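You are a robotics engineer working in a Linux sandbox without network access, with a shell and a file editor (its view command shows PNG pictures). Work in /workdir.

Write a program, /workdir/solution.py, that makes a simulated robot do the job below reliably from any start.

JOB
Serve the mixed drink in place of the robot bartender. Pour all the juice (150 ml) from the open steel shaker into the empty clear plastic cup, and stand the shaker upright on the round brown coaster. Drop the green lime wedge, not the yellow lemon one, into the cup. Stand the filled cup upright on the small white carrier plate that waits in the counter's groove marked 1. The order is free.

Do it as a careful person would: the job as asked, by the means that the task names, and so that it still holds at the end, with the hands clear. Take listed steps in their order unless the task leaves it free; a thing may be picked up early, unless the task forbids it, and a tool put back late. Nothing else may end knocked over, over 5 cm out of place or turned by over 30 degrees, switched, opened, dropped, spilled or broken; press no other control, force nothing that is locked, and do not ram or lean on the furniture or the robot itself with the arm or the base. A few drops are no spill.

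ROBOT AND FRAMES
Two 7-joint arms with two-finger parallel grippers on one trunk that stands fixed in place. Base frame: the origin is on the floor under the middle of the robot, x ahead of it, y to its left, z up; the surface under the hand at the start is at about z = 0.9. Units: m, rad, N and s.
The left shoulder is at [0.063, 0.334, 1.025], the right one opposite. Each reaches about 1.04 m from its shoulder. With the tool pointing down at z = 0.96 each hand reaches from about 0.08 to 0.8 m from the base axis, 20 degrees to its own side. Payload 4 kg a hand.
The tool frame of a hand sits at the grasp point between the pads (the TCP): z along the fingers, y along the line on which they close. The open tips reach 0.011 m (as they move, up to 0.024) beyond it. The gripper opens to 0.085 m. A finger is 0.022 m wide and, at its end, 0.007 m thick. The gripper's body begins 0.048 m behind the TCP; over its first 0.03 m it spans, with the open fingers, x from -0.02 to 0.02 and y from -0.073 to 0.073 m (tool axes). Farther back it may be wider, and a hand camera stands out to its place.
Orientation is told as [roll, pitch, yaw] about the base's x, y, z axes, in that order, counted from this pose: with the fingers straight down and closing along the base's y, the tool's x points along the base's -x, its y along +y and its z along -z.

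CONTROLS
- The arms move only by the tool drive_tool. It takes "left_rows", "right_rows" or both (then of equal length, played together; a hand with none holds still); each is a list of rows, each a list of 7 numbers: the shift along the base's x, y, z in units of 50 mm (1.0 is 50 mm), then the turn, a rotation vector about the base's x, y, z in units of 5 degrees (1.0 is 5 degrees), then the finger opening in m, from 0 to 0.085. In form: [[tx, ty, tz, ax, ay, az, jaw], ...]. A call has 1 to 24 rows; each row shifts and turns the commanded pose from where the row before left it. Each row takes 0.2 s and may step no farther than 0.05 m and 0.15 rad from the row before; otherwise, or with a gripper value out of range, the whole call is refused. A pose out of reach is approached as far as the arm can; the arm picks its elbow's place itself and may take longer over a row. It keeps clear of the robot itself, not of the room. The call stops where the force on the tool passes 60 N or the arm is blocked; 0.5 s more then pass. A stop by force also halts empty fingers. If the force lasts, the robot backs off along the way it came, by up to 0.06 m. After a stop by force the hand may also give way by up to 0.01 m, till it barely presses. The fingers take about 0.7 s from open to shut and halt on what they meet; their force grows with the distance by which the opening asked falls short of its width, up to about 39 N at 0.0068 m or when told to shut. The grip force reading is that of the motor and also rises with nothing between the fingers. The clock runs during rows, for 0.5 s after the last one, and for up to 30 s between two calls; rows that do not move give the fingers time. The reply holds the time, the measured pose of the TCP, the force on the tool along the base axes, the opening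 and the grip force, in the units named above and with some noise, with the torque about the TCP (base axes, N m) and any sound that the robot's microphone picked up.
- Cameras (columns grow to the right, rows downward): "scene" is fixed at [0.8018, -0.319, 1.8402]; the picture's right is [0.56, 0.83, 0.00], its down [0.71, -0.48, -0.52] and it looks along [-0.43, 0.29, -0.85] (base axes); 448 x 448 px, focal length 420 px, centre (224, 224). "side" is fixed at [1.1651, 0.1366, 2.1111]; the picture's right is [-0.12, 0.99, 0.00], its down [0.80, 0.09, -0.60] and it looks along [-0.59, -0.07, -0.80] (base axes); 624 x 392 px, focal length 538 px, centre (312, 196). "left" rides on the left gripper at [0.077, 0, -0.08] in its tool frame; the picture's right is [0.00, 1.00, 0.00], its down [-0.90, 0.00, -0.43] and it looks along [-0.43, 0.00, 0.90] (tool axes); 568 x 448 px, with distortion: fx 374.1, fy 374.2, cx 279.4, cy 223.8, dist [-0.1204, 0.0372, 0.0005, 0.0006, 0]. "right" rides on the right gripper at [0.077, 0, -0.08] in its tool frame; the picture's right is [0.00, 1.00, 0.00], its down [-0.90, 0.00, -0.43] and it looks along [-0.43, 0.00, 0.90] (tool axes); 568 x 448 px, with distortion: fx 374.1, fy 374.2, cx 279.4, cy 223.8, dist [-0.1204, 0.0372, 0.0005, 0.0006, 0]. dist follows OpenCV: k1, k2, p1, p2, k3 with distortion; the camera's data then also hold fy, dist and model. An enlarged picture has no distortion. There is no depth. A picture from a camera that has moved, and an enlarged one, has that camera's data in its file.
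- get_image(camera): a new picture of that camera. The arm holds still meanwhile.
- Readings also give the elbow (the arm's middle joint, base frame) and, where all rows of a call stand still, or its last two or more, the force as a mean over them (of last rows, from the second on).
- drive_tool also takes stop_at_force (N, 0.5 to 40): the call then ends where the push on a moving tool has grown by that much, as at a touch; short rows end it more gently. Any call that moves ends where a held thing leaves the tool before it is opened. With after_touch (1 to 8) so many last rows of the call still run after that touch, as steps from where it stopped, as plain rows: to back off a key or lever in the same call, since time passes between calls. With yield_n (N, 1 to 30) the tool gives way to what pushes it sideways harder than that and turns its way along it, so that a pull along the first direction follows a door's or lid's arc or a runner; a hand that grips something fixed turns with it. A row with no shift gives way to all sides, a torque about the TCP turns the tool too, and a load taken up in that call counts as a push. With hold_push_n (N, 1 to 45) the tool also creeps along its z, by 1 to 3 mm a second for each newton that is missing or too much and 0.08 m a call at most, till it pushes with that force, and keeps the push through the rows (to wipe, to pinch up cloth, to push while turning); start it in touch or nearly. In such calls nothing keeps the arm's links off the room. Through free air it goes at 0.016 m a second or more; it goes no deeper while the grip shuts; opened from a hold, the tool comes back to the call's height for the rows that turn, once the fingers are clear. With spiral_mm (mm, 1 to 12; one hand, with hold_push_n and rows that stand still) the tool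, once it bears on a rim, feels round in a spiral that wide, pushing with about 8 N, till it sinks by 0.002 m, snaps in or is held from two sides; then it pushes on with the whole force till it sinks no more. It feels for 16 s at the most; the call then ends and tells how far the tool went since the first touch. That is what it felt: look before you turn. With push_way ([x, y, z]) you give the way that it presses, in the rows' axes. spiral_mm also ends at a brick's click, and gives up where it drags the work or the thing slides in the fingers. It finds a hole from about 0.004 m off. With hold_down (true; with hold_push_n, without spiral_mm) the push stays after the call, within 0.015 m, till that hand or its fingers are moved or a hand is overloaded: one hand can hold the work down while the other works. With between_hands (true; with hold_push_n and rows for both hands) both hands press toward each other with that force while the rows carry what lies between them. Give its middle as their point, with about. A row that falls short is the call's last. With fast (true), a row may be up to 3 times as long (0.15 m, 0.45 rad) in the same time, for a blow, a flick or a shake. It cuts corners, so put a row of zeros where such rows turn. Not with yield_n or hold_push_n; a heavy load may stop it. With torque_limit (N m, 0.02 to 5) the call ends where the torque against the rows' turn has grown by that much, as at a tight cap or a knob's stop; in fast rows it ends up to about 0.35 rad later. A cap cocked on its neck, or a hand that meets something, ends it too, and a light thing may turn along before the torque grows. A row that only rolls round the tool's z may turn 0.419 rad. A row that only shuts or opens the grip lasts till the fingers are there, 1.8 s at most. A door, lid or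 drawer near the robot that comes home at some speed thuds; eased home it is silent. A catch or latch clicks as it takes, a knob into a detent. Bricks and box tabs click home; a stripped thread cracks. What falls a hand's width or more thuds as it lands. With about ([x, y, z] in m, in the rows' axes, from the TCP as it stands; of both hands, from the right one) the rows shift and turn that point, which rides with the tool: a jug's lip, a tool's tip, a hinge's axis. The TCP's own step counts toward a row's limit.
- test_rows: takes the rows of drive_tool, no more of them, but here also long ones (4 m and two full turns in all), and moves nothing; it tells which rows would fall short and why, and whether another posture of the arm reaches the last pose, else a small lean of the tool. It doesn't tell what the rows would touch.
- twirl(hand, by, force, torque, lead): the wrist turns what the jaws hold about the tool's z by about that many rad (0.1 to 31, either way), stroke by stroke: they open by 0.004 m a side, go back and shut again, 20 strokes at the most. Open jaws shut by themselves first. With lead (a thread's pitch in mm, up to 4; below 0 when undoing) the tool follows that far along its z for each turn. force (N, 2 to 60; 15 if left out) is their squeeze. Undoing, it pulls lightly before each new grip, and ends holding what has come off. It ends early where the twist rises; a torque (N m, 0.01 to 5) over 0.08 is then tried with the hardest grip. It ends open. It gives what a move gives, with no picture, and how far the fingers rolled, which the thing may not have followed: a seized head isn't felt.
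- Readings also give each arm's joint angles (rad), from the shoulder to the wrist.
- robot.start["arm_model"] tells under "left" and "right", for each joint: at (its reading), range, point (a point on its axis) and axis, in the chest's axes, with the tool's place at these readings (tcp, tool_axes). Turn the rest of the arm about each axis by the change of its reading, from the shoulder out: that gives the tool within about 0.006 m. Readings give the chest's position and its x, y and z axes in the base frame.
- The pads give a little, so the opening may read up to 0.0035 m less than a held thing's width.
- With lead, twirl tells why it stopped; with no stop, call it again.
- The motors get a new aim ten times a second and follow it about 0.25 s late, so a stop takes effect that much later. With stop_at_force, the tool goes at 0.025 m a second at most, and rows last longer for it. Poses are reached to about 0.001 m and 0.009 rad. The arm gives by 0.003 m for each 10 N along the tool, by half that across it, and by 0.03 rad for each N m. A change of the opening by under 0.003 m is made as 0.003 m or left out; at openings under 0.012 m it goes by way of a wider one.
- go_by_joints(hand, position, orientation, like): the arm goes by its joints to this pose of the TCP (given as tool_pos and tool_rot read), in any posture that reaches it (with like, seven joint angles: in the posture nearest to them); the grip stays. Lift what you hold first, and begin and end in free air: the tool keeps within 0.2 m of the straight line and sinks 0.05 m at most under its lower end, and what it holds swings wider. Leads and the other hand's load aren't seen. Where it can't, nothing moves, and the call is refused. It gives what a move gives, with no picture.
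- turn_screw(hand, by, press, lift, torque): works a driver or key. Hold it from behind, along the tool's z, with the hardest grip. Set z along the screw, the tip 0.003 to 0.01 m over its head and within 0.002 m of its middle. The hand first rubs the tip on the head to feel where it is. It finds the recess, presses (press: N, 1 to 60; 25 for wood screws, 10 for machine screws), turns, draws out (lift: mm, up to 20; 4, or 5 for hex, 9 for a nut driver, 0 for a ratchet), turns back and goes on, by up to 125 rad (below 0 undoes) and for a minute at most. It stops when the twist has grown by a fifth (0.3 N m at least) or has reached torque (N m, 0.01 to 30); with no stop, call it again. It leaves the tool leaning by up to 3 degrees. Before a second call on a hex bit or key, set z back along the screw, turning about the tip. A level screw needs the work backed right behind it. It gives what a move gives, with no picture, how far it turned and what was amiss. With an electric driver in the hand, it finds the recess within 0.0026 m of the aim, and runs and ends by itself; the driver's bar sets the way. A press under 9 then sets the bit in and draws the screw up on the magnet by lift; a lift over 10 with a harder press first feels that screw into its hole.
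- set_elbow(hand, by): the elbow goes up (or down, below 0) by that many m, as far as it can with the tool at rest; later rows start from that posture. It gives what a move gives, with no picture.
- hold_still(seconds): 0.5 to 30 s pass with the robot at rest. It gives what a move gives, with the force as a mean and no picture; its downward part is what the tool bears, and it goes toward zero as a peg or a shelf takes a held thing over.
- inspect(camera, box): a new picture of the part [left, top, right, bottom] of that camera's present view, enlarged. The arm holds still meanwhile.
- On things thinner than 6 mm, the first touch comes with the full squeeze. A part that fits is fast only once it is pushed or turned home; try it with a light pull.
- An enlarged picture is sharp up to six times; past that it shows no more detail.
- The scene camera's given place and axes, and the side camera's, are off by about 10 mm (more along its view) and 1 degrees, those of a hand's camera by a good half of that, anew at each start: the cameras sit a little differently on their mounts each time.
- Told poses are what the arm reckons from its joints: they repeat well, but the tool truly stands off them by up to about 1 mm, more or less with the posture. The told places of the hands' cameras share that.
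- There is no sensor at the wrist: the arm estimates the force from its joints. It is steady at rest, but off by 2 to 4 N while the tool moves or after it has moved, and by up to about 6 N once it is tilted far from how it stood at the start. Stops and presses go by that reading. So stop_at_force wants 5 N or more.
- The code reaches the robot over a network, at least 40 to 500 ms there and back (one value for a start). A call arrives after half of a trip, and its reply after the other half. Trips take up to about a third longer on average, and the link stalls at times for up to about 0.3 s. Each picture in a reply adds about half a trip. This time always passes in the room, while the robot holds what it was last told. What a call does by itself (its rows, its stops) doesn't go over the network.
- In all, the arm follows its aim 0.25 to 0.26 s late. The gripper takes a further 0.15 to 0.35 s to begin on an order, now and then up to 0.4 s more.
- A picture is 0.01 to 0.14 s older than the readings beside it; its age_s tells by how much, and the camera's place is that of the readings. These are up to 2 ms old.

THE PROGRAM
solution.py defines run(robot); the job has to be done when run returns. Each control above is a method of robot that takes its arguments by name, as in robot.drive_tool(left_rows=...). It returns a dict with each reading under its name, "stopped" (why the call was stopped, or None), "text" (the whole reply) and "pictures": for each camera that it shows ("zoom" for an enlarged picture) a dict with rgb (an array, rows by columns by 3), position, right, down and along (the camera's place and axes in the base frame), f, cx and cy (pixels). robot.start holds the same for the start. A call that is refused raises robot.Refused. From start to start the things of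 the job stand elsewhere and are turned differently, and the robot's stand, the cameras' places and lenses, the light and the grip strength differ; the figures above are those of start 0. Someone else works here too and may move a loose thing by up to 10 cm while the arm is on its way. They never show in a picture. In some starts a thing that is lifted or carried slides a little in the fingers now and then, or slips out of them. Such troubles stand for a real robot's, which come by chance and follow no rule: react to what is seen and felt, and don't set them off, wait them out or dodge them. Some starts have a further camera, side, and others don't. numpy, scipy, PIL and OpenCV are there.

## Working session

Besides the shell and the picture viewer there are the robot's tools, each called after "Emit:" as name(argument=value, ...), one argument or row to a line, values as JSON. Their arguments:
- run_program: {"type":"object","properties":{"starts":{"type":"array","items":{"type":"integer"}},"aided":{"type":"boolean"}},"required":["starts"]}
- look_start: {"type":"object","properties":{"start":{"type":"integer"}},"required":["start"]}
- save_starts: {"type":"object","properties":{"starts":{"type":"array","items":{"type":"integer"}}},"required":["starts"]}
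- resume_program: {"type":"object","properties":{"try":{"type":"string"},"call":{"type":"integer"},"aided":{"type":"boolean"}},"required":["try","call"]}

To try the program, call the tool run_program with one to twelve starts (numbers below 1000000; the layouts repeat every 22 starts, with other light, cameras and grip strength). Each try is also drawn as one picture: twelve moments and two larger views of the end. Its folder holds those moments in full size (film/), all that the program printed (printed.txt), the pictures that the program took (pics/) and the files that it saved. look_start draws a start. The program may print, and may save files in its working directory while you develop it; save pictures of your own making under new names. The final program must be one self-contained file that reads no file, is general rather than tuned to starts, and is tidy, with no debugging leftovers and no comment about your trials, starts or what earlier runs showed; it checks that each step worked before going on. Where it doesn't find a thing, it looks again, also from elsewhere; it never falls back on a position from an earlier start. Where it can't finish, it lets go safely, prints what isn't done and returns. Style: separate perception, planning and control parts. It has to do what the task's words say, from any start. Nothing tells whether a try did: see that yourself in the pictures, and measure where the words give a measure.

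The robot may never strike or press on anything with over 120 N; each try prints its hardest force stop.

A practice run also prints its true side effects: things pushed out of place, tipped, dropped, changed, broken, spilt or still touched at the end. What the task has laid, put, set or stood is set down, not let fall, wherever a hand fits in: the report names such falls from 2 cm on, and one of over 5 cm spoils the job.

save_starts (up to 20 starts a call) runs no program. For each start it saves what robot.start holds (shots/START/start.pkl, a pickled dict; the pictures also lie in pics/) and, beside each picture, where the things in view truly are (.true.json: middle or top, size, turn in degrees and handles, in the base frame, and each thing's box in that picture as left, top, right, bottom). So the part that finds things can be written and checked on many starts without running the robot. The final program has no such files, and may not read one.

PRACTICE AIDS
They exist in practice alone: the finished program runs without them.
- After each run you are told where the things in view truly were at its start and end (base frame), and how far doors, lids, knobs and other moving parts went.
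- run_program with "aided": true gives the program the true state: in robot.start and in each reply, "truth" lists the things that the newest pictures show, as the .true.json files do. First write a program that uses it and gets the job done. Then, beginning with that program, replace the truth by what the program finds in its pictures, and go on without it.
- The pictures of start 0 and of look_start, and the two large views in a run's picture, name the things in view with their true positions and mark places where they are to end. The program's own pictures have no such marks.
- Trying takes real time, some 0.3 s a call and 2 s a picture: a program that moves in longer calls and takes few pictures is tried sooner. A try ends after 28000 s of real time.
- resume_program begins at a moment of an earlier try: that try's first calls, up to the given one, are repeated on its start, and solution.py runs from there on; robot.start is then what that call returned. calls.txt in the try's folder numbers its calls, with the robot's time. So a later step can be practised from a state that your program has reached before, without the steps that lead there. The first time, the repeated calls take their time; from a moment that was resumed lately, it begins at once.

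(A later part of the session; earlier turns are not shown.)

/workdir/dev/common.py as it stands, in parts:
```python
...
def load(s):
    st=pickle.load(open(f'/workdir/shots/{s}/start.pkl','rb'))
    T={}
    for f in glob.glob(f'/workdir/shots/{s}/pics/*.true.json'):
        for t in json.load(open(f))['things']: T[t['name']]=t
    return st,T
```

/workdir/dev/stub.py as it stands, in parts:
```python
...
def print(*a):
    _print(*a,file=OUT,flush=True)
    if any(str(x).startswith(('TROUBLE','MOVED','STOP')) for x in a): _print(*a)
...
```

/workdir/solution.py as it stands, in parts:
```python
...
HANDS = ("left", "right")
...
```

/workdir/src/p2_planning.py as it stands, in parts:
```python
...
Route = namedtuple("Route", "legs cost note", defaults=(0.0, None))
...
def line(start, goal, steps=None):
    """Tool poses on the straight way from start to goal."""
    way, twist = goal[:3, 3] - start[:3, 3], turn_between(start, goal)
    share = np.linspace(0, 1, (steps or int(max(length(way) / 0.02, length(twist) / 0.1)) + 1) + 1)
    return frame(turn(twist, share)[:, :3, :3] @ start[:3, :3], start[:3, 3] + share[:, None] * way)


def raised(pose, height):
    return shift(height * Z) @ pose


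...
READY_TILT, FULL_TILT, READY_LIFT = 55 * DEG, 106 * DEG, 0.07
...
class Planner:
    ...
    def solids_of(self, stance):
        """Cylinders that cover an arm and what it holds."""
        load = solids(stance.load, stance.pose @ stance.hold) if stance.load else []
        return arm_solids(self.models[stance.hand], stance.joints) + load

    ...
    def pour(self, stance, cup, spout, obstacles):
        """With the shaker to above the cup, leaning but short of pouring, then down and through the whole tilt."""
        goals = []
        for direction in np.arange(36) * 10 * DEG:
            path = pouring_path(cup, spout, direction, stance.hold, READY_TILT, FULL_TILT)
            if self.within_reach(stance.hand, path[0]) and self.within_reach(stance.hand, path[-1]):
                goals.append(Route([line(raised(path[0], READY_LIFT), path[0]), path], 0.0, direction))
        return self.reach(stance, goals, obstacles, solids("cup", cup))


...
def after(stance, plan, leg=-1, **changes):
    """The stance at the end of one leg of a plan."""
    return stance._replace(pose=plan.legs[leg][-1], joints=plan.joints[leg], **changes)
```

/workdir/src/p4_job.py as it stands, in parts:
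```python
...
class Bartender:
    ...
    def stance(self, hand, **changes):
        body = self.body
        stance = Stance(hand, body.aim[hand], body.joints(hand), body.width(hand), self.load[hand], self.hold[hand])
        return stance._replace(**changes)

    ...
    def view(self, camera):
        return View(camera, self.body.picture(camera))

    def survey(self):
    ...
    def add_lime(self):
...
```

```bash
cd /workdir; cat src/p3_control.py src/p4_job.py dev/stub.py
```

```text
# ======================================================================================================
# Control
# ======================================================================================================

Pace = namedtuple("Pace", "shift turn")
BRISK, STEADY, GENTLE = Pace(0.045, 0.14), Pace(0.03, 0.1), Pace(0.012, 0.04)
ROWS_PER_CALL = 24


class Trouble(Exception):
    """A step did not work out."""


class Body:
    """The robot's arms and cameras, with their newest readings."""

    def __init__(self, robot):
        self.robot = robot
        self.readings = dict(robot.start)
        self.jaw = {hand: JAW_OPEN for hand in HANDS}
        self.aim = {hand: self.pose(hand) for hand in HANDS}

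    def call(self, control, **arguments):
        try:
            reply = getattr(self.robot, control)(**arguments)
        except self.robot.Refused as refusal:
            raise Trouble(f"{control} was refused: {refusal}") from refusal
        self.readings.update(reply)
        return reply

    def pose(self, hand):
        rotation = Rotation.from_euler("xyz", self.readings[f"{hand}_tool_rot"]).as_matrix()
        return frame(rotation, self.readings[f"{hand}_tool_pos"]) @ FINGERS_DOWN

    def joints(self, hand):
        return np.array(self.readings[f"{hand}_joint angles"])

    def width(self, hand):
        return self.readings[f"{hand}_width"]

    def push(self, hand):
        """The upward force on the tool."""
        return self.readings[f"{hand}_force"][2]

    def wait(self, seconds):
        self.call("hold_still", seconds=seconds)

    def play(self, hand, poses, **options):
        """Drive through poses, one a row, in one call. Tells why it was stopped, if it was."""
        before = np.concatenate([[self.aim[hand]], poses[:-1]])
        rows = np.c_[(poses[:, :3, 3] - before[:, :3, 3]) / 0.05, turn_between(before, poses) / (5 * DEG),
                     np.full(len(poses), self.jaw[hand])]
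        stopped = self.call("drive_tool", **{f"{hand}_rows": rows.tolist()}, **options)["stopped"]
        pose = self.pose(hand)
        if length(pose[:3, 3] - poses[-1, :3, 3]) > 0.012 or length(turn_between(pose, poses[-1])) > 4 * DEG:
            stopped = stopped or "it fell short"
        self.aim[hand] = pose if stopped else poses[-1]
        return stopped

    def follow(self, hand, path, pace):
        """Drive along a path, easing in and out of each call, and make sure that the tool gets there."""
        shifts, twists = np.diff(path[:, :3, 3], axis=0), turn_between(path[:-1], path[1:])
        clock = np.r_[0, np.cumsum(np.maximum(length(shifts) / pace.shift, length(twists) / pace.turn) + 1e-6)]
        calls = int(np.ceil((clock[-1] + 3) / (ROWS_PER_CALL - 3)))
        rows = int(np.ceil(min(clock[-1] / calls + 3, 4 * clock[-1])))
        speeds = np.minimum(np.minimum(np.arange(1, rows + 1), np.arange(rows, 0, -1)), 4)
        for call in range(calls):
            spots = np.interp(clock[-1] * (call + np.cumsum(speeds) / speeds.sum()) / calls, clock, range(len(path)))
            index = np.minimum(spots.astype(int), len(path) - 2)
            part = (spots - index)[:, None]
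            poses = frame(Rotation.from_rotvec(part * twists[index]).as_matrix() @ path[index, :3, :3],
                          path[index, :3, 3] + part * shifts[index])
            stopped = self.play(hand, poses)
            if stopped:
                raise Trouble(f"the {hand} arm was stopped: {stopped}")

    def move(self, hand, goal, pace=GENTLE):
        self.follow(hand, line(self.aim[hand], goal), pace)

    def feel(self, hand, goal, force, step=0.0025):
        """Creep toward a pose until the tool meets that much resistance. Tells whether it did."""
        start = self.aim[hand]
        rows = min(int(length(goal[:3, 3] - start[:3, 3]) / step) + 1, ROWS_PER_CALL)
        return bool(self.play(hand, line(start, goal, rows)[1:], stop_at_force=force))

    def grip(self, hand, opening):
        self.jaw[hand] = float(np.clip(opening, 0, JAW_OPEN))
        self.play(hand, self.aim[hand][None])

    def picture(self, camera):
        return self.call("get_image", camera=camera)["pictures"][camera]

    def enlarged(self, camera, box):
        return self.call("inspect", camera=camera, box=box)["pictures"]["zoom"]


# ======================================================================================================
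# The job
# ======================================================================================================

OPENING = {"shaker": 0.032, "cup": 0.03, "lime": 0.048}
SURVEY_SPOTS = {"left": [(0.45, 0.12), (0.48, 0.42), (0.33, 0.3), (0.62, 0.3)],
                "right": [(0.45, -0.06), (0.42, -0.28), (0.3, -0.12), (0.6, -0.12)]}


class Bartender:
    """Does the steps of the job, each with its checks."""

    def __init__(self, robot):
        self.body = Body(robot)
        self.planner = Planner(robot.start)
        self.scene = Scene()
        self.fixed_cameras = [camera for camera in robot.start["pictures"] if camera not in HANDS]
        self.load = dict.fromkeys(HANDS)
        self.hold = dict.fromkeys(HANDS)
        self.resting = dict.fromkeys(HANDS, False)

    # ---- moving

    def stance(self, hand, **changes):
        body = self.body
        stance = Stance(hand, body.aim[hand], body.joints(hand), body.width(hand), self.load[hand], self.hold[hand])
        return stance._replace(**changes)

    def things(self, *but):
        return [solid for name, pose in self.scene.places().items() if name not in (*but, *self.load.values())
                for solid in solids(name, pose)]

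    def obstacles(self, hand, *but):
        return self.things(*but) + self.planner.solids_of(self.stance(OTHER[hand]))

    def travel(self, hand, plan, purpose):
        """Go along the first leg of a plan."""
        if plan is None:
            raise Trouble(f"the {hand} arm has no clear way to {purpose}")
        self.resting[hand] = False
        self.body.follow(hand, plan.legs[0], STEADY if self.load[hand] else BRISK)
        return plan

    def rest(self, hand):
        if not self.resting[hand]:
            self.travel(hand, self.planner.rest(self.stance(hand), self.obstacles(hand)), "its side")
            self.resting[hand] = True

    # ---- looking

    def view(self, camera):
        return View(camera, self.body.picture(camera))

    def survey(self):
        views = []
        for hand in HANDS:
            self.rest(OTHER[hand])
            for spot in SURVEY_SPOTS[hand][:2]:
                plan = self.planner.look(self.stance(hand), np.array([(*spot, COUNTER_Z)]), [0.46], [90, 78],
                                         self.obstacles(hand), [])
                self.travel(hand, plan, "look over the counter")
                views.append(self.view(hand))
        self.rest("right")
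        views += [self.view(camera) for camera in self.fixed_cameras]

    def examine(self, hand, name, looks=2):
        shunned = []
        for _ in range(looks):
            pose = self.scene.place(name)
            points = carried(pose, heading(np.arange(6) * 60 * DEG) * 0.04 + {"shaker": 0.15, "cup": 0.05}.get(name, 0.015) * Z)
            plan = self.planner.look(self.stance(hand), points, [0.27], [55, 72], self.obstacles(hand),
                                     self.obstacles(hand, name), shunned)
            self.travel(hand, plan, f"look at the {name}")
            shunned.append(self.body.aim[hand])
            self.view(hand)

    def close_in(self, hand, name, planning):
        """Go to the standoff of a plan, and again if the thing turns out to have moved meanwhile."""
        for _ in range(4):
            before = self.scene.place(name)
            plan = self.travel(hand, planning(before), f"the {name}")
            self.view(hand)
            if apart(before, self.scene.place(name)) < 0.012:
                return plan
        raise Trouble(f"the {name} does not stay in its place")

    # ---- handling

    def pick(self, hand, name, planning):
        body = self.body
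        body.jaw[hand] = OPENING[name]
        grasp = self.close_in(hand, name, planning).note
        path = closing_in(self.scene.place(name), grasp)
        body.follow(hand, np.concatenate([[body.aim[hand]], path[1:]]), GENTLE)
        body.grip(hand, 0.017 if name == "lime" else 0)
        self.load[hand], self.hold[hand] = name, inverse(grasp.grip)
        self.view(hand)
        body.move(hand, raised(path[-1], LIFT))
        self.view(hand)
        return grasp

    def put(self, hand, base, height, grasp):
        body, name = self.body, self.load[hand]
        plan = self.close_in(hand, base, lambda pose: self.planner.put(self.stance(hand), [pose[:3, 3] + height * Z],
                                                                      self.obstacles(hand)))
        down = plan.legs[-1][-1]
        body.follow(hand, np.concatenate([plan.legs[1], [raised(down, 0.03)]]), GENTLE)
        self.view(hand)
        body.feel(hand, raised(down, -0.008), 6)
        print("put", name, 1000 * (body.pose(hand) - down)[:3, 3])
        body.grip(hand, OPENING[name])
        self.load[hand] = self.hold[hand] = None
        body.move(hand, body.aim[hand] @ shift(-0.045 * Z))
        self.view(hand)
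        self.travel(hand, self.planner.withdraw(self.stance(hand), self.obstacles(hand)), "withdraw")

    def add_lime(self):
        body, planner = self.body, self.planner

        def planning(hand):
            return lambda pose: planner.take(self.stance(hand, jaw=OPENING["lime"]), "lime", pose, grasps_of("lime"),
                                             self.things("lime"))
        plans = {hand: planning(hand)(self.scene.place("lime")) for hand in HANDS}
        hand = min(HANDS, key=lambda hand: plans[hand].cost if plans[hand] else np.inf)
        self.rest(OTHER[hand])
        self.examine(hand, "cup", 1)
        self.pick(hand, "lime", planning(hand))
        plan = self.close_in(hand, "cup", lambda pose: planner.drop(self.stance(hand), pose, self.obstacles(hand, "cup")))
        body.follow(hand, plan.legs[1], GENTLE)
        body.grip(hand, body.width(hand) + 0.012)
        self.load[hand] = self.hold[hand] = None
        body.follow(hand, plan.legs[1][::-1], GENTLE)
        self.view(hand)

    def plan_shaker(self, hand, pose):
        stance, best = self.stance(hand, jaw=OPENING["shaker"]), None
        obstacles = self.obstacles(hand, "shaker")
        for grasp in sorted(grasps_of("shaker"), key=lambda grasp: grasp.cost):
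            if best and best.cost < grasp.cost + 2:
                break
            take = self.planner.take(stance, "shaker", pose, [grasp], obstacles)
            loaded = take and after(stance, take, jaw=0.005, load="shaker", hold=inverse(grasp.grip))
            pour = take and self.planner.pour(loaded, self.scene.place("cup"), grasp.spout, self.obstacles(hand, "shaker", "cup"))
            put = pour and self.planner.put(after(loaded, pour, 0), [self.scene.place("coaster")[:3, 3]], obstacles)
            print("  grasp", round(grasp.cost, 2), [p and round(float(p.cost), 2) for p in (take, pour, put)])
            if put:
                best = cheapest([best, take._replace(cost=take.cost + pour.cost + put.cost)])
        return best

    def pour(self):
        body, planner, hand = self.body, self.planner, "left"
        self.rest("right")
        self.examine(hand, "coaster", 1)
        self.examine(hand, "shaker")
        grasp = self.pick(hand, "shaker", lambda pose: self.plan_shaker(hand, pose))
        plan = self.close_in(hand, "cup", lambda pose: planner.pour(self.stance(hand), pose, grasp.spout, self.obstacles(hand, "cup")))
        cup = self.scene.place("cup")
        swept = [s for leg in (1, 2) for s in planner.solids_of(after(self.stance(hand), plan, leg))]
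        points = carried(cup, np.vstack([heading(np.arange(6) * 60 * DEG) * 0.04 + z * Z for z in (0.01, 0.09)]))
        self.travel("right", planner.look(self.stance("right"), points, [0.33, 0.45], [30, 42], self.obstacles("right") + swept,
                                          self.obstacles("right", "cup", "lime")), "watch the cup")
        self.view("right")
        body.follow(hand, plan.legs[1], GENTLE)
        self.view("right")
        for first, last, rate in ((55, 68, 0.02), (68, 92, 0.006), (92, 106, 0.016)):
            body.follow(hand, pouring_path(cup, grasp.spout, plan.note, self.hold[hand], first * DEG, last * DEG), Pace(0.01, rate))
            self.view(hand)
        body.wait(2.5)
        self.view("right")
        body.follow(hand, np.concatenate(plan.legs[1:])[::-1], Pace(0.02, 0.07))
        self.view("right")
        self.rest("right")
        self.put(hand, "coaster", COASTER_HEIGHT, grasp)
        self.examine(hand, "shaker", 1)
        self.rest(hand)

    def serve(self):
        hand = "right"
        self.examine(hand, "plate")
        self.examine(hand, "cup", 1)
        grasp = self.pick(hand, "cup", lambda pose: self.planner.take(self.stance(hand, jaw=0.03), "cup", pose, grasps_of("cup"), self.obstacles(hand, "cup", "lime")))
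        self.put(hand, "plate", 0, grasp)
        self.examine(hand, "cup", 1)
        self.rest(hand)


def run(robot):
    bartender = Bartender(robot)
    bartender.survey()
    bartender.add_lime()
    bartender.scene.gone.add("lime")
    bartender.pour()
    bartender.serve()
    bartender.view("scene")
import pickle,time,inspect as _insp
np.set_printoptions(precision=3,suppress=True,linewidth=200)
NAMES={'shaker':'left steel shaker','cup':'clear plastic cup','coaster':'coaster','lime':'lime wedge','lemon':'lemon wedge','plate':'first lane plate'}
TRUTH={}; LOG=[]
_print=print; OUT=open('out.txt','w')
def print(*a):
    _print(*a,file=OUT,flush=True)
    if any(str(x).startswith(('TROUBLE','MOVED','STOP')) for x in a): _print(*a)
def true_pose(n,T=TRUTH):
    t=T[NAMES[n]]
    if n=='plate': return shift(t['top'])@turn(Z,-0.13)
    P=shift([*t['centre'][:2],t['foot_top_z'][0]])@turn(Z,(0 if n=='cup' else t['yaw']+(90 if n=='shaker' else 0))*DEG)
    return P@shift(-0.006*X) if n=='shaker' else P
class Scene:
    def __init__(s): s.gone=set()
    def place(s,n): return true_pose(n)
    def places(s): return {n:true_pose(n) for n in NAMES if NAMES[n] in TRUTH and n not in s.gone}
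_call=Body.call; N=[0]; B=[None]
def call(s,c,**a):
    r=_call(s,c,**a); N[0]+=1
    for t in r.get('truth') or []:
        o=TRUTH.get(t['name']); n=[k for k in NAMES if NAMES[k]==t['name']]
        if o and n and 'centre' in t and n[0] not in B[0].load.values() and n[0] not in B[0].scene.gone and length(np.subtract(o['centre'],t['centre']))>0.004 and abs(o['centre'][2]-t['centre'][2])<0.003: print(N[0],'MOVED',n[0],o['centre'],t['centre'],o['yaw'],t['yaw'])
        TRUTH[t['name']]=t
    if r['stopped'] and 'as much as was asked' not in r['stopped']: print(N[0],'STOP',r['stopped'])
    for k in r:
        if 'sound' in k or 'hear' in k: print(N[0],k,r[k])
    return r
Body.call=call
def view(s,camera):
    p=s.body.picture(camera); tag='/'.join(f.function for f in _insp.stack()[1:5] if f.function not in('run','<module>','_run_code'))
    LOG.append(dict(camera=camera,picture=p,truth=dict(TRUTH),fresh=[t['name'] for t in s.body.readings['truth']],tag=tag,n=N[0],stances={h:tuple(s.stance(h,pose=s.body.pose(h))) for h in HANDS}))
    if camera in HANDS and s.load[camera]:
        n=s.load[camera]; t=TRUTH[NAMES[n]]; P=s.body.pose(camera); W=P@s.hold[camera]
        c=carried(W,[{'shaker':(0.006,0,0.082),'cup':(0,0,0.0465),'lime':(0,0,0.0105)}[n]])[0]
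        print(N[0],'held',n,np.round(1000*(t['centre']-c)@P[:3,:3]),t['tilt'],round(np.arccos(min(1,W[2,2]))/DEG),s.body.width(camera),s.body.readings[camera+'_gripper_force'],s.body.push(camera),'' if NAMES[n] in LOG[-1]['fresh'] else 'stale')
Bartender.view=view
_init=Bartender.__init__
def init(s,robot): _init(s,robot); B[0]=s
Bartender.__init__=init
_run=run
def run(robot):
    TRUTH.update({t['name']:t for t in robot.start['truth']}); t0=time.time()
    try: _run(robot)
    except Trouble as e:
        print('TROUBLE',e); B[0].view('scene'); B[0].view('left'); B[0].view('right')
    finally: pickle.dump(LOG,open('log.pkl','wb')); print('real',round(time.time()-t0),'cpu',round(time.process_time()))
```

```bash
cd /workdir/runs; ls; for s in 9 10 4 5; do echo == $s; cat 012_start$s/out.txt; done; tail -12 012_start9/calls.txt | cut -c1-300
```

```text
003_start1
003_start2
004_start2
005_start2
006_start8
007_start2
008_start2
009_start2
010_start2
011_start0
011_start3
012_start1
012_start10
012_start4
012_start5
012_start6
012_start7
012_start8
012_start9
== 9
20 held lime [-0.  1.  0.] 0 0 0.0192 3.9 -0.5 
22 held lime [-0.  1. -0.] 0 0 0.0192 3.7 -2.3 
24 held lime [-1.  1. -1.] 0 0 0.0192 3.6 0.0 
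  grasp 0.0 [0.13, 1.64, 0.18]
40 held shaker [ 0. -2. -0.] 0 0 0.0049 20.5 0.2 
42 held shaker [ 1. -2.  1.] 1 0 0.0049 21.5 -7.2 
45 held shaker [ 2. -1. -0.] 54 55 0.0049 21.5 -4.8 
52 held shaker [ 3. -0. -0.] 66 68 0.0049 20.9 -6.7 
TROUBLE the left arm was stopped: it fell short
56 held shaker [ 2. -1. -0.] 73 74 0.0049 21.4 -4.2 
real 223 cpu 5
== 10
20 held lime [0. 1. 0.] 1 0 0.0195 5.5 1.3 
22 held lime [0. 1. 0.] 1 0 0.0195 6.0 -0.3 
24 held lime [0. 0. 0.] 1 0 0.0195 6.0 -0.6 
  grasp 0.0 [0.24, 0.43, 0.13]
41 held shaker [ 1. -2.  0.] 0 0 0.0048 31.6 1.1 
43 held shaker [ 1. -3.  1.] 1 0 0.0048 32.0 -4.8 
46 held shaker [ 6. -1.  2.] 52 55 0.0048 32.0 -1.5 
52 held shaker [ 9. -1.  7.] 64 68 0.0048 31.9 -1.4 
57 held shaker [10. -1.  7.] 88 92 0.0048 31.6 0.9 
59 held shaker [ 9. -1.  6.] 101 106 0.0048 31.6 0.3 
66 held shaker [10. -1.  7.] 8 0 0.0048 31.6 -3.4 
68 held shaker [ 9. -2. 13.] 8 0 0.0048 31.5 -4.0 
put shaker [ 0.677  0.6   17.5  ]
87 held cup [ 2.  0. -1.] 1 0 0.0064 33.5 -0.6 
89 held cup [ 2.  1. -2.] 1 0 0.0064 33.7 -2.0 
91 held cup [ 1.  1. -1.] 2 0 0.0064 33.0 -3.5 
93 held cup [ 1.  1. -1.] 2 0 0.0064 33.3 -1.1 
put cup [ 0.725  0.109 -0.6  ]
real 458 cpu 7
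== 4
21 held lime [-1. -0.  1.] 0 0 0.0196 6.6 1.3 
23 held lime [-0. -0. -0.] 1 0 0.0196 6.0 -2.0 
24 STOP stopped in row 13 (left hand): the held thing left the tool; the commanded pose is now the measured one
24 heard thud
TROUBLE the left arm was stopped: stopped in row 13 (left hand): the held thing left the tool; the commanded pose is now the measured one
26 held lime [ 64. 109. 291.] 120 0 0.0156 0.1 -1.1 
real 66 cpu 2
== 5
21 held lime [0. 0. 1.] 0 0 0.0201 6.0 1.7 
23 held lime [ 0. -1.  0.] 2 0 0.0192 5.4 -0.3 
24 STOP stopped in row 8 (right hand): the held thing left the tool; the commanded pose is now the measured one
TROUBLE the right arm was stopped: stopped in row 8 (right hand): the held thing left the tool; the commanded pose is now the measured one
27 held lime [ -5. -15. 185.] 112 10 0.0172 0.0 0.1 
real 62 cpu 2
46 96.8 s drive_tool
47 100.1 s drive_tool
48 100.4 s get_image
49 103.1 s drive_tool
50 103.4 s get_image
51 107.3 s drive_tool
52 107.5 s get_image
53 112.6 s drive_tool
54 117.6 s drive_tool
55 117.8 s get_image
56 118.2 s get_image
57 118.6 s get_image
```

```bash
cd /workdir; ls runs/012_start9 runs/012_start9/film; cat runs/012_start9/printed.txt; cat dev/common.py dev/mont.py dev/mp.py; du -sh runs shots; df -h /workdir | tail -1
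```

```text
runs/012_start9:
calls.txt
film
film.png
log.pkl
out.txt
pics
printed.txt
solution.py

runs/012_start9/film:
00_0s.png
01_15s.png
02_22s.png
03_32s.png
04_47s.png
05_55s.png
06_67s.png
07_72s.png
08_89s.png
09_103s.png
10_113s.png
11_119s.png
TROUBLE the left arm was stopped: it fell short
import pickle, json, glob, numpy as np
def load(s):
    st=pickle.load(open(f'/workdir/shots/{s}/start.pkl','rb'))
    T={}
    for f in glob.glob(f'/workdir/shots/{s}/pics/*.true.json'):
        for t in json.load(open(f))['things']: T[t['name']]=t
    return st,T
from common import *
import cv2,sys
def mont(ims,cols,w=None):
    H=max(i.shape[0] for i in ims);W=max(i.shape[1] for i in ims)
    rows=(len(ims)+cols-1)//cols
    M=np.zeros((rows*H,cols*W,3),np.uint8)
    for k,i in enumerate(ims):
        if i.ndim==2: i=np.dstack([i]*3)
        M[k//cols*H:k//cols*H+i.shape[0],k%cols*W:k%cols*W+i.shape[1]]=i
    return M
def save(p,M): cv2.imwrite(p,np.ascontiguousarray(M[...,::-1]))
if __name__=='__main__':
    ims=[]
    for s in map(int,sys.argv[1:]):
        st,T=load(s)
        for c in ['scene','side','left','right']: ims.append(st['pictures'][c]['rgb'])
    save('/tmp/m.png',mont(ims,4))
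import sys,cv2
from mont import *
cols=int(sys.argv[1]); g=float(sys.argv[2])
ims=[cv2.imread(f)[...,::-1] for f in sys.argv[3:]]
M=mont(ims,cols)
M=(255*(M/255.)**g).astype(np.uint8)
if M.shape[1]>2000: M=cv2.resize(M,None,fx=2000/M.shape[1],fy=2000/M.shape[1],interpolation=cv2.INTER_AREA)
save('/tmp/m.png',M)
431M	runs
159M	shots
/dev/vda        252G  2.0G   80G   3% /
```

View /workdir/runs/012_start9/film.png

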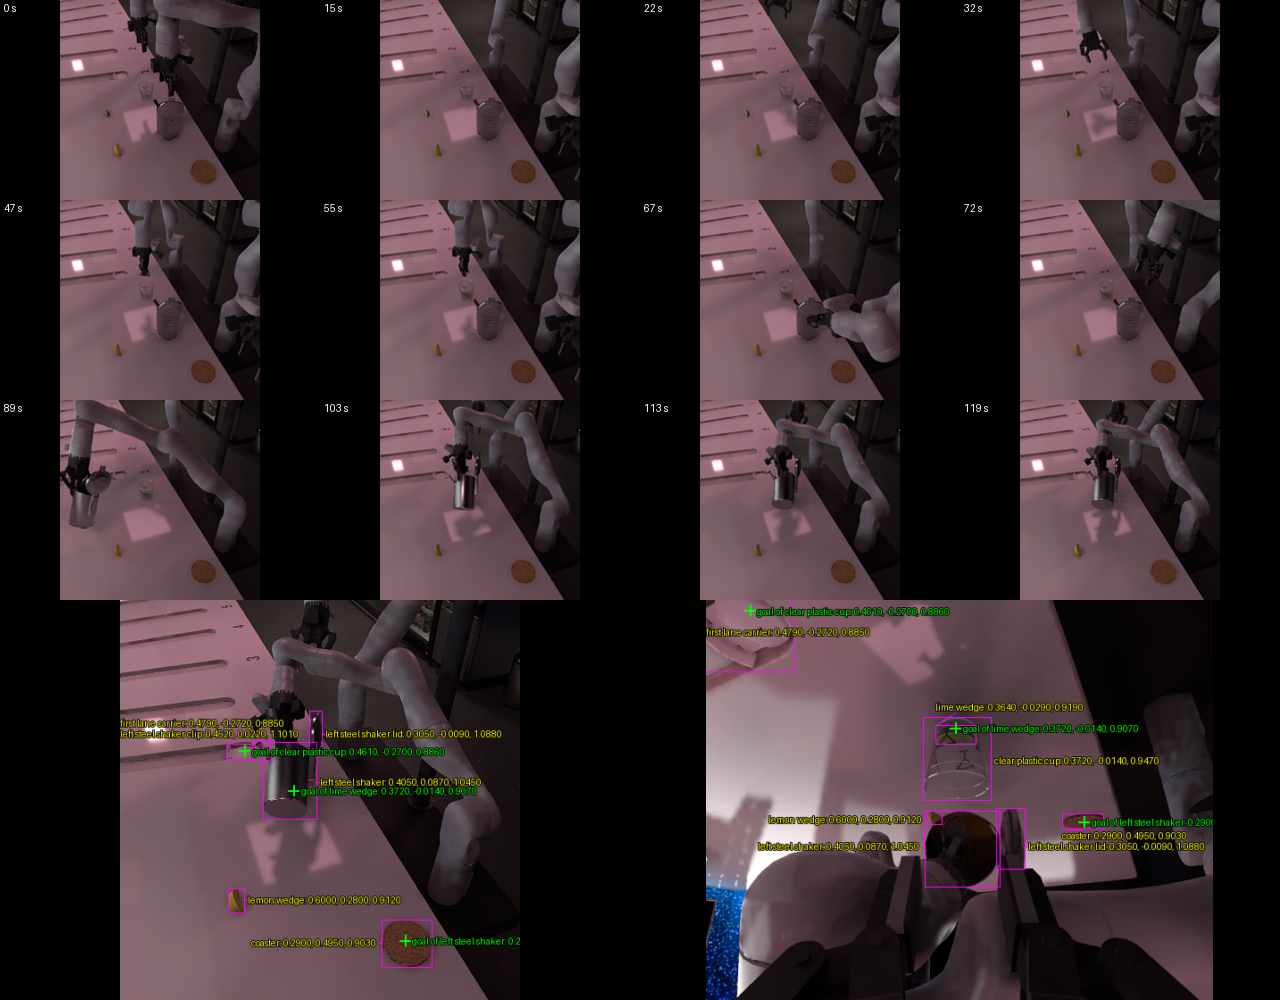

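```bash
cd /workdir/dev; cat > /tmp/a.py <<'E'
import pickle,numpy as np
np.set_printoptions(precision=3,suppress=True,linewidth=200)
L=pickle.load(open('/workdir/runs/012_start9/log.pkl','rb'))
for e in L[-6:]:
    print(e['n'],e['camera'],e['tag'])
    for h in ('left','right'): print('  ',h,e['stances'][h][1][:3,3],e['stances'][h][2])
st=pickle.load(open('/workdir/shots/9/start.pkl','rb'))
print(st['arm_model']['left']['range'])
E
python3 /tmp/a.py
```

```text
48 right pour
   left [0.419 0.058 1.176] [-1.686 -0.881 -1.895  0.866  0.148  1.922  0.436]
   right [ 0.233 -0.255  1.168] [-0.536 -0.494  0.201  2.053 -0.632  1.7   -1.431]
50 right pour
   left [0.418 0.059 1.106] [-1.628 -0.93  -1.92   1.056  0.103  1.77   0.328]
   right [ 0.233 -0.255  1.168] [-0.534 -0.494  0.202  2.051 -0.63   1.7   -1.429]
52 left pour
   left [0.412 0.041 1.106] [-1.607 -1.075 -1.894  0.99   0.192  1.831  0.321]
   right [ 0.233 -0.255  1.168] [-0.534 -0.494  0.202  2.051 -0.63   1.7   -1.429]
55 scene _run_module_as_main
   left [0.408 0.031 1.106] [-1.6   -1.145 -1.883  0.958  0.239  1.861  0.325]
   right [ 0.233 -0.255  1.168] [-0.534 -0.494  0.202  2.051 -0.63   1.7   -1.429]
56 left _run_module_as_main
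   left [0.408 0.031 1.106] [-1.6   -1.145 -1.883  0.958  0.239  1.861  0.325]
   right [ 0.233 -0.255  1.168] [-0.534 -0.494  0.202  2.051 -0.63   1.7   -1.429]
57 right _run_module_as_main
   left [0.408 0.031 1.106] [-1.6   -1.145 -1.883  0.958  0.239  1.861  0.325]
   right [ 0.233 -0.255  1.168] [-0.534 -0.494  0.202  2.051 -0.63   1.7   -1.429]
[[-3.05433, 3.05433], [-2.19911, 2.19911], [-3.05433, 3.05433], [0.03491, 2.53073], [-3.05433, 3.05433], [-2.04204, 2.04204], [-3.05433, 3.05433]]
```

```bash
cd /workdir && python3 - <<'E'
import re
p='src/p4_job.py'; s=open(p).read()
s=s.replace("""        swept = [s for leg in (1, 2) for s in planner.solids_of(after(self.stance(hand), plan, leg))]
""","""        swept = [s for leg in range(1, len(plan.legs)) for s in planner.solids_of(after(self.stance(hand), plan, leg))]
""")
s=s.replace("""    bartender.add_lime()
""","""    for _ in range(4):
        try:
            bartender.add_lime()
            break
        except Trouble as trouble:
            print("TROUBLE", trouble)
            for hand in HANDS:
                if bartender.load[hand]:
                    bartender.load[hand] = bartender.hold[hand] = None
                    bartender.view(hand)
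            bartender.survey()
""")
open(p,'w').write(s)
p='src/p2_planning.py'; s=open(p).read()
s=s.replace("goals.append(Route([line(raised(path[0], READY_LIFT), path[0]), path], 0.0, direction))",
"legs = [line(raised(path[0], READY_LIFT), path[0]), *np.array_split(path, 5)]\n                goals.append(Route(legs, 0.0, direction))")
open(p,'w').write(s)
E
cd dev; cat ../src/p0* ../src/p2* ../src/p3* ../src/p4* stub.py > ../solution.py; python3 -c "import ast;ast.parse(open('../solution.py').read())"
```

```text
(no output)
```

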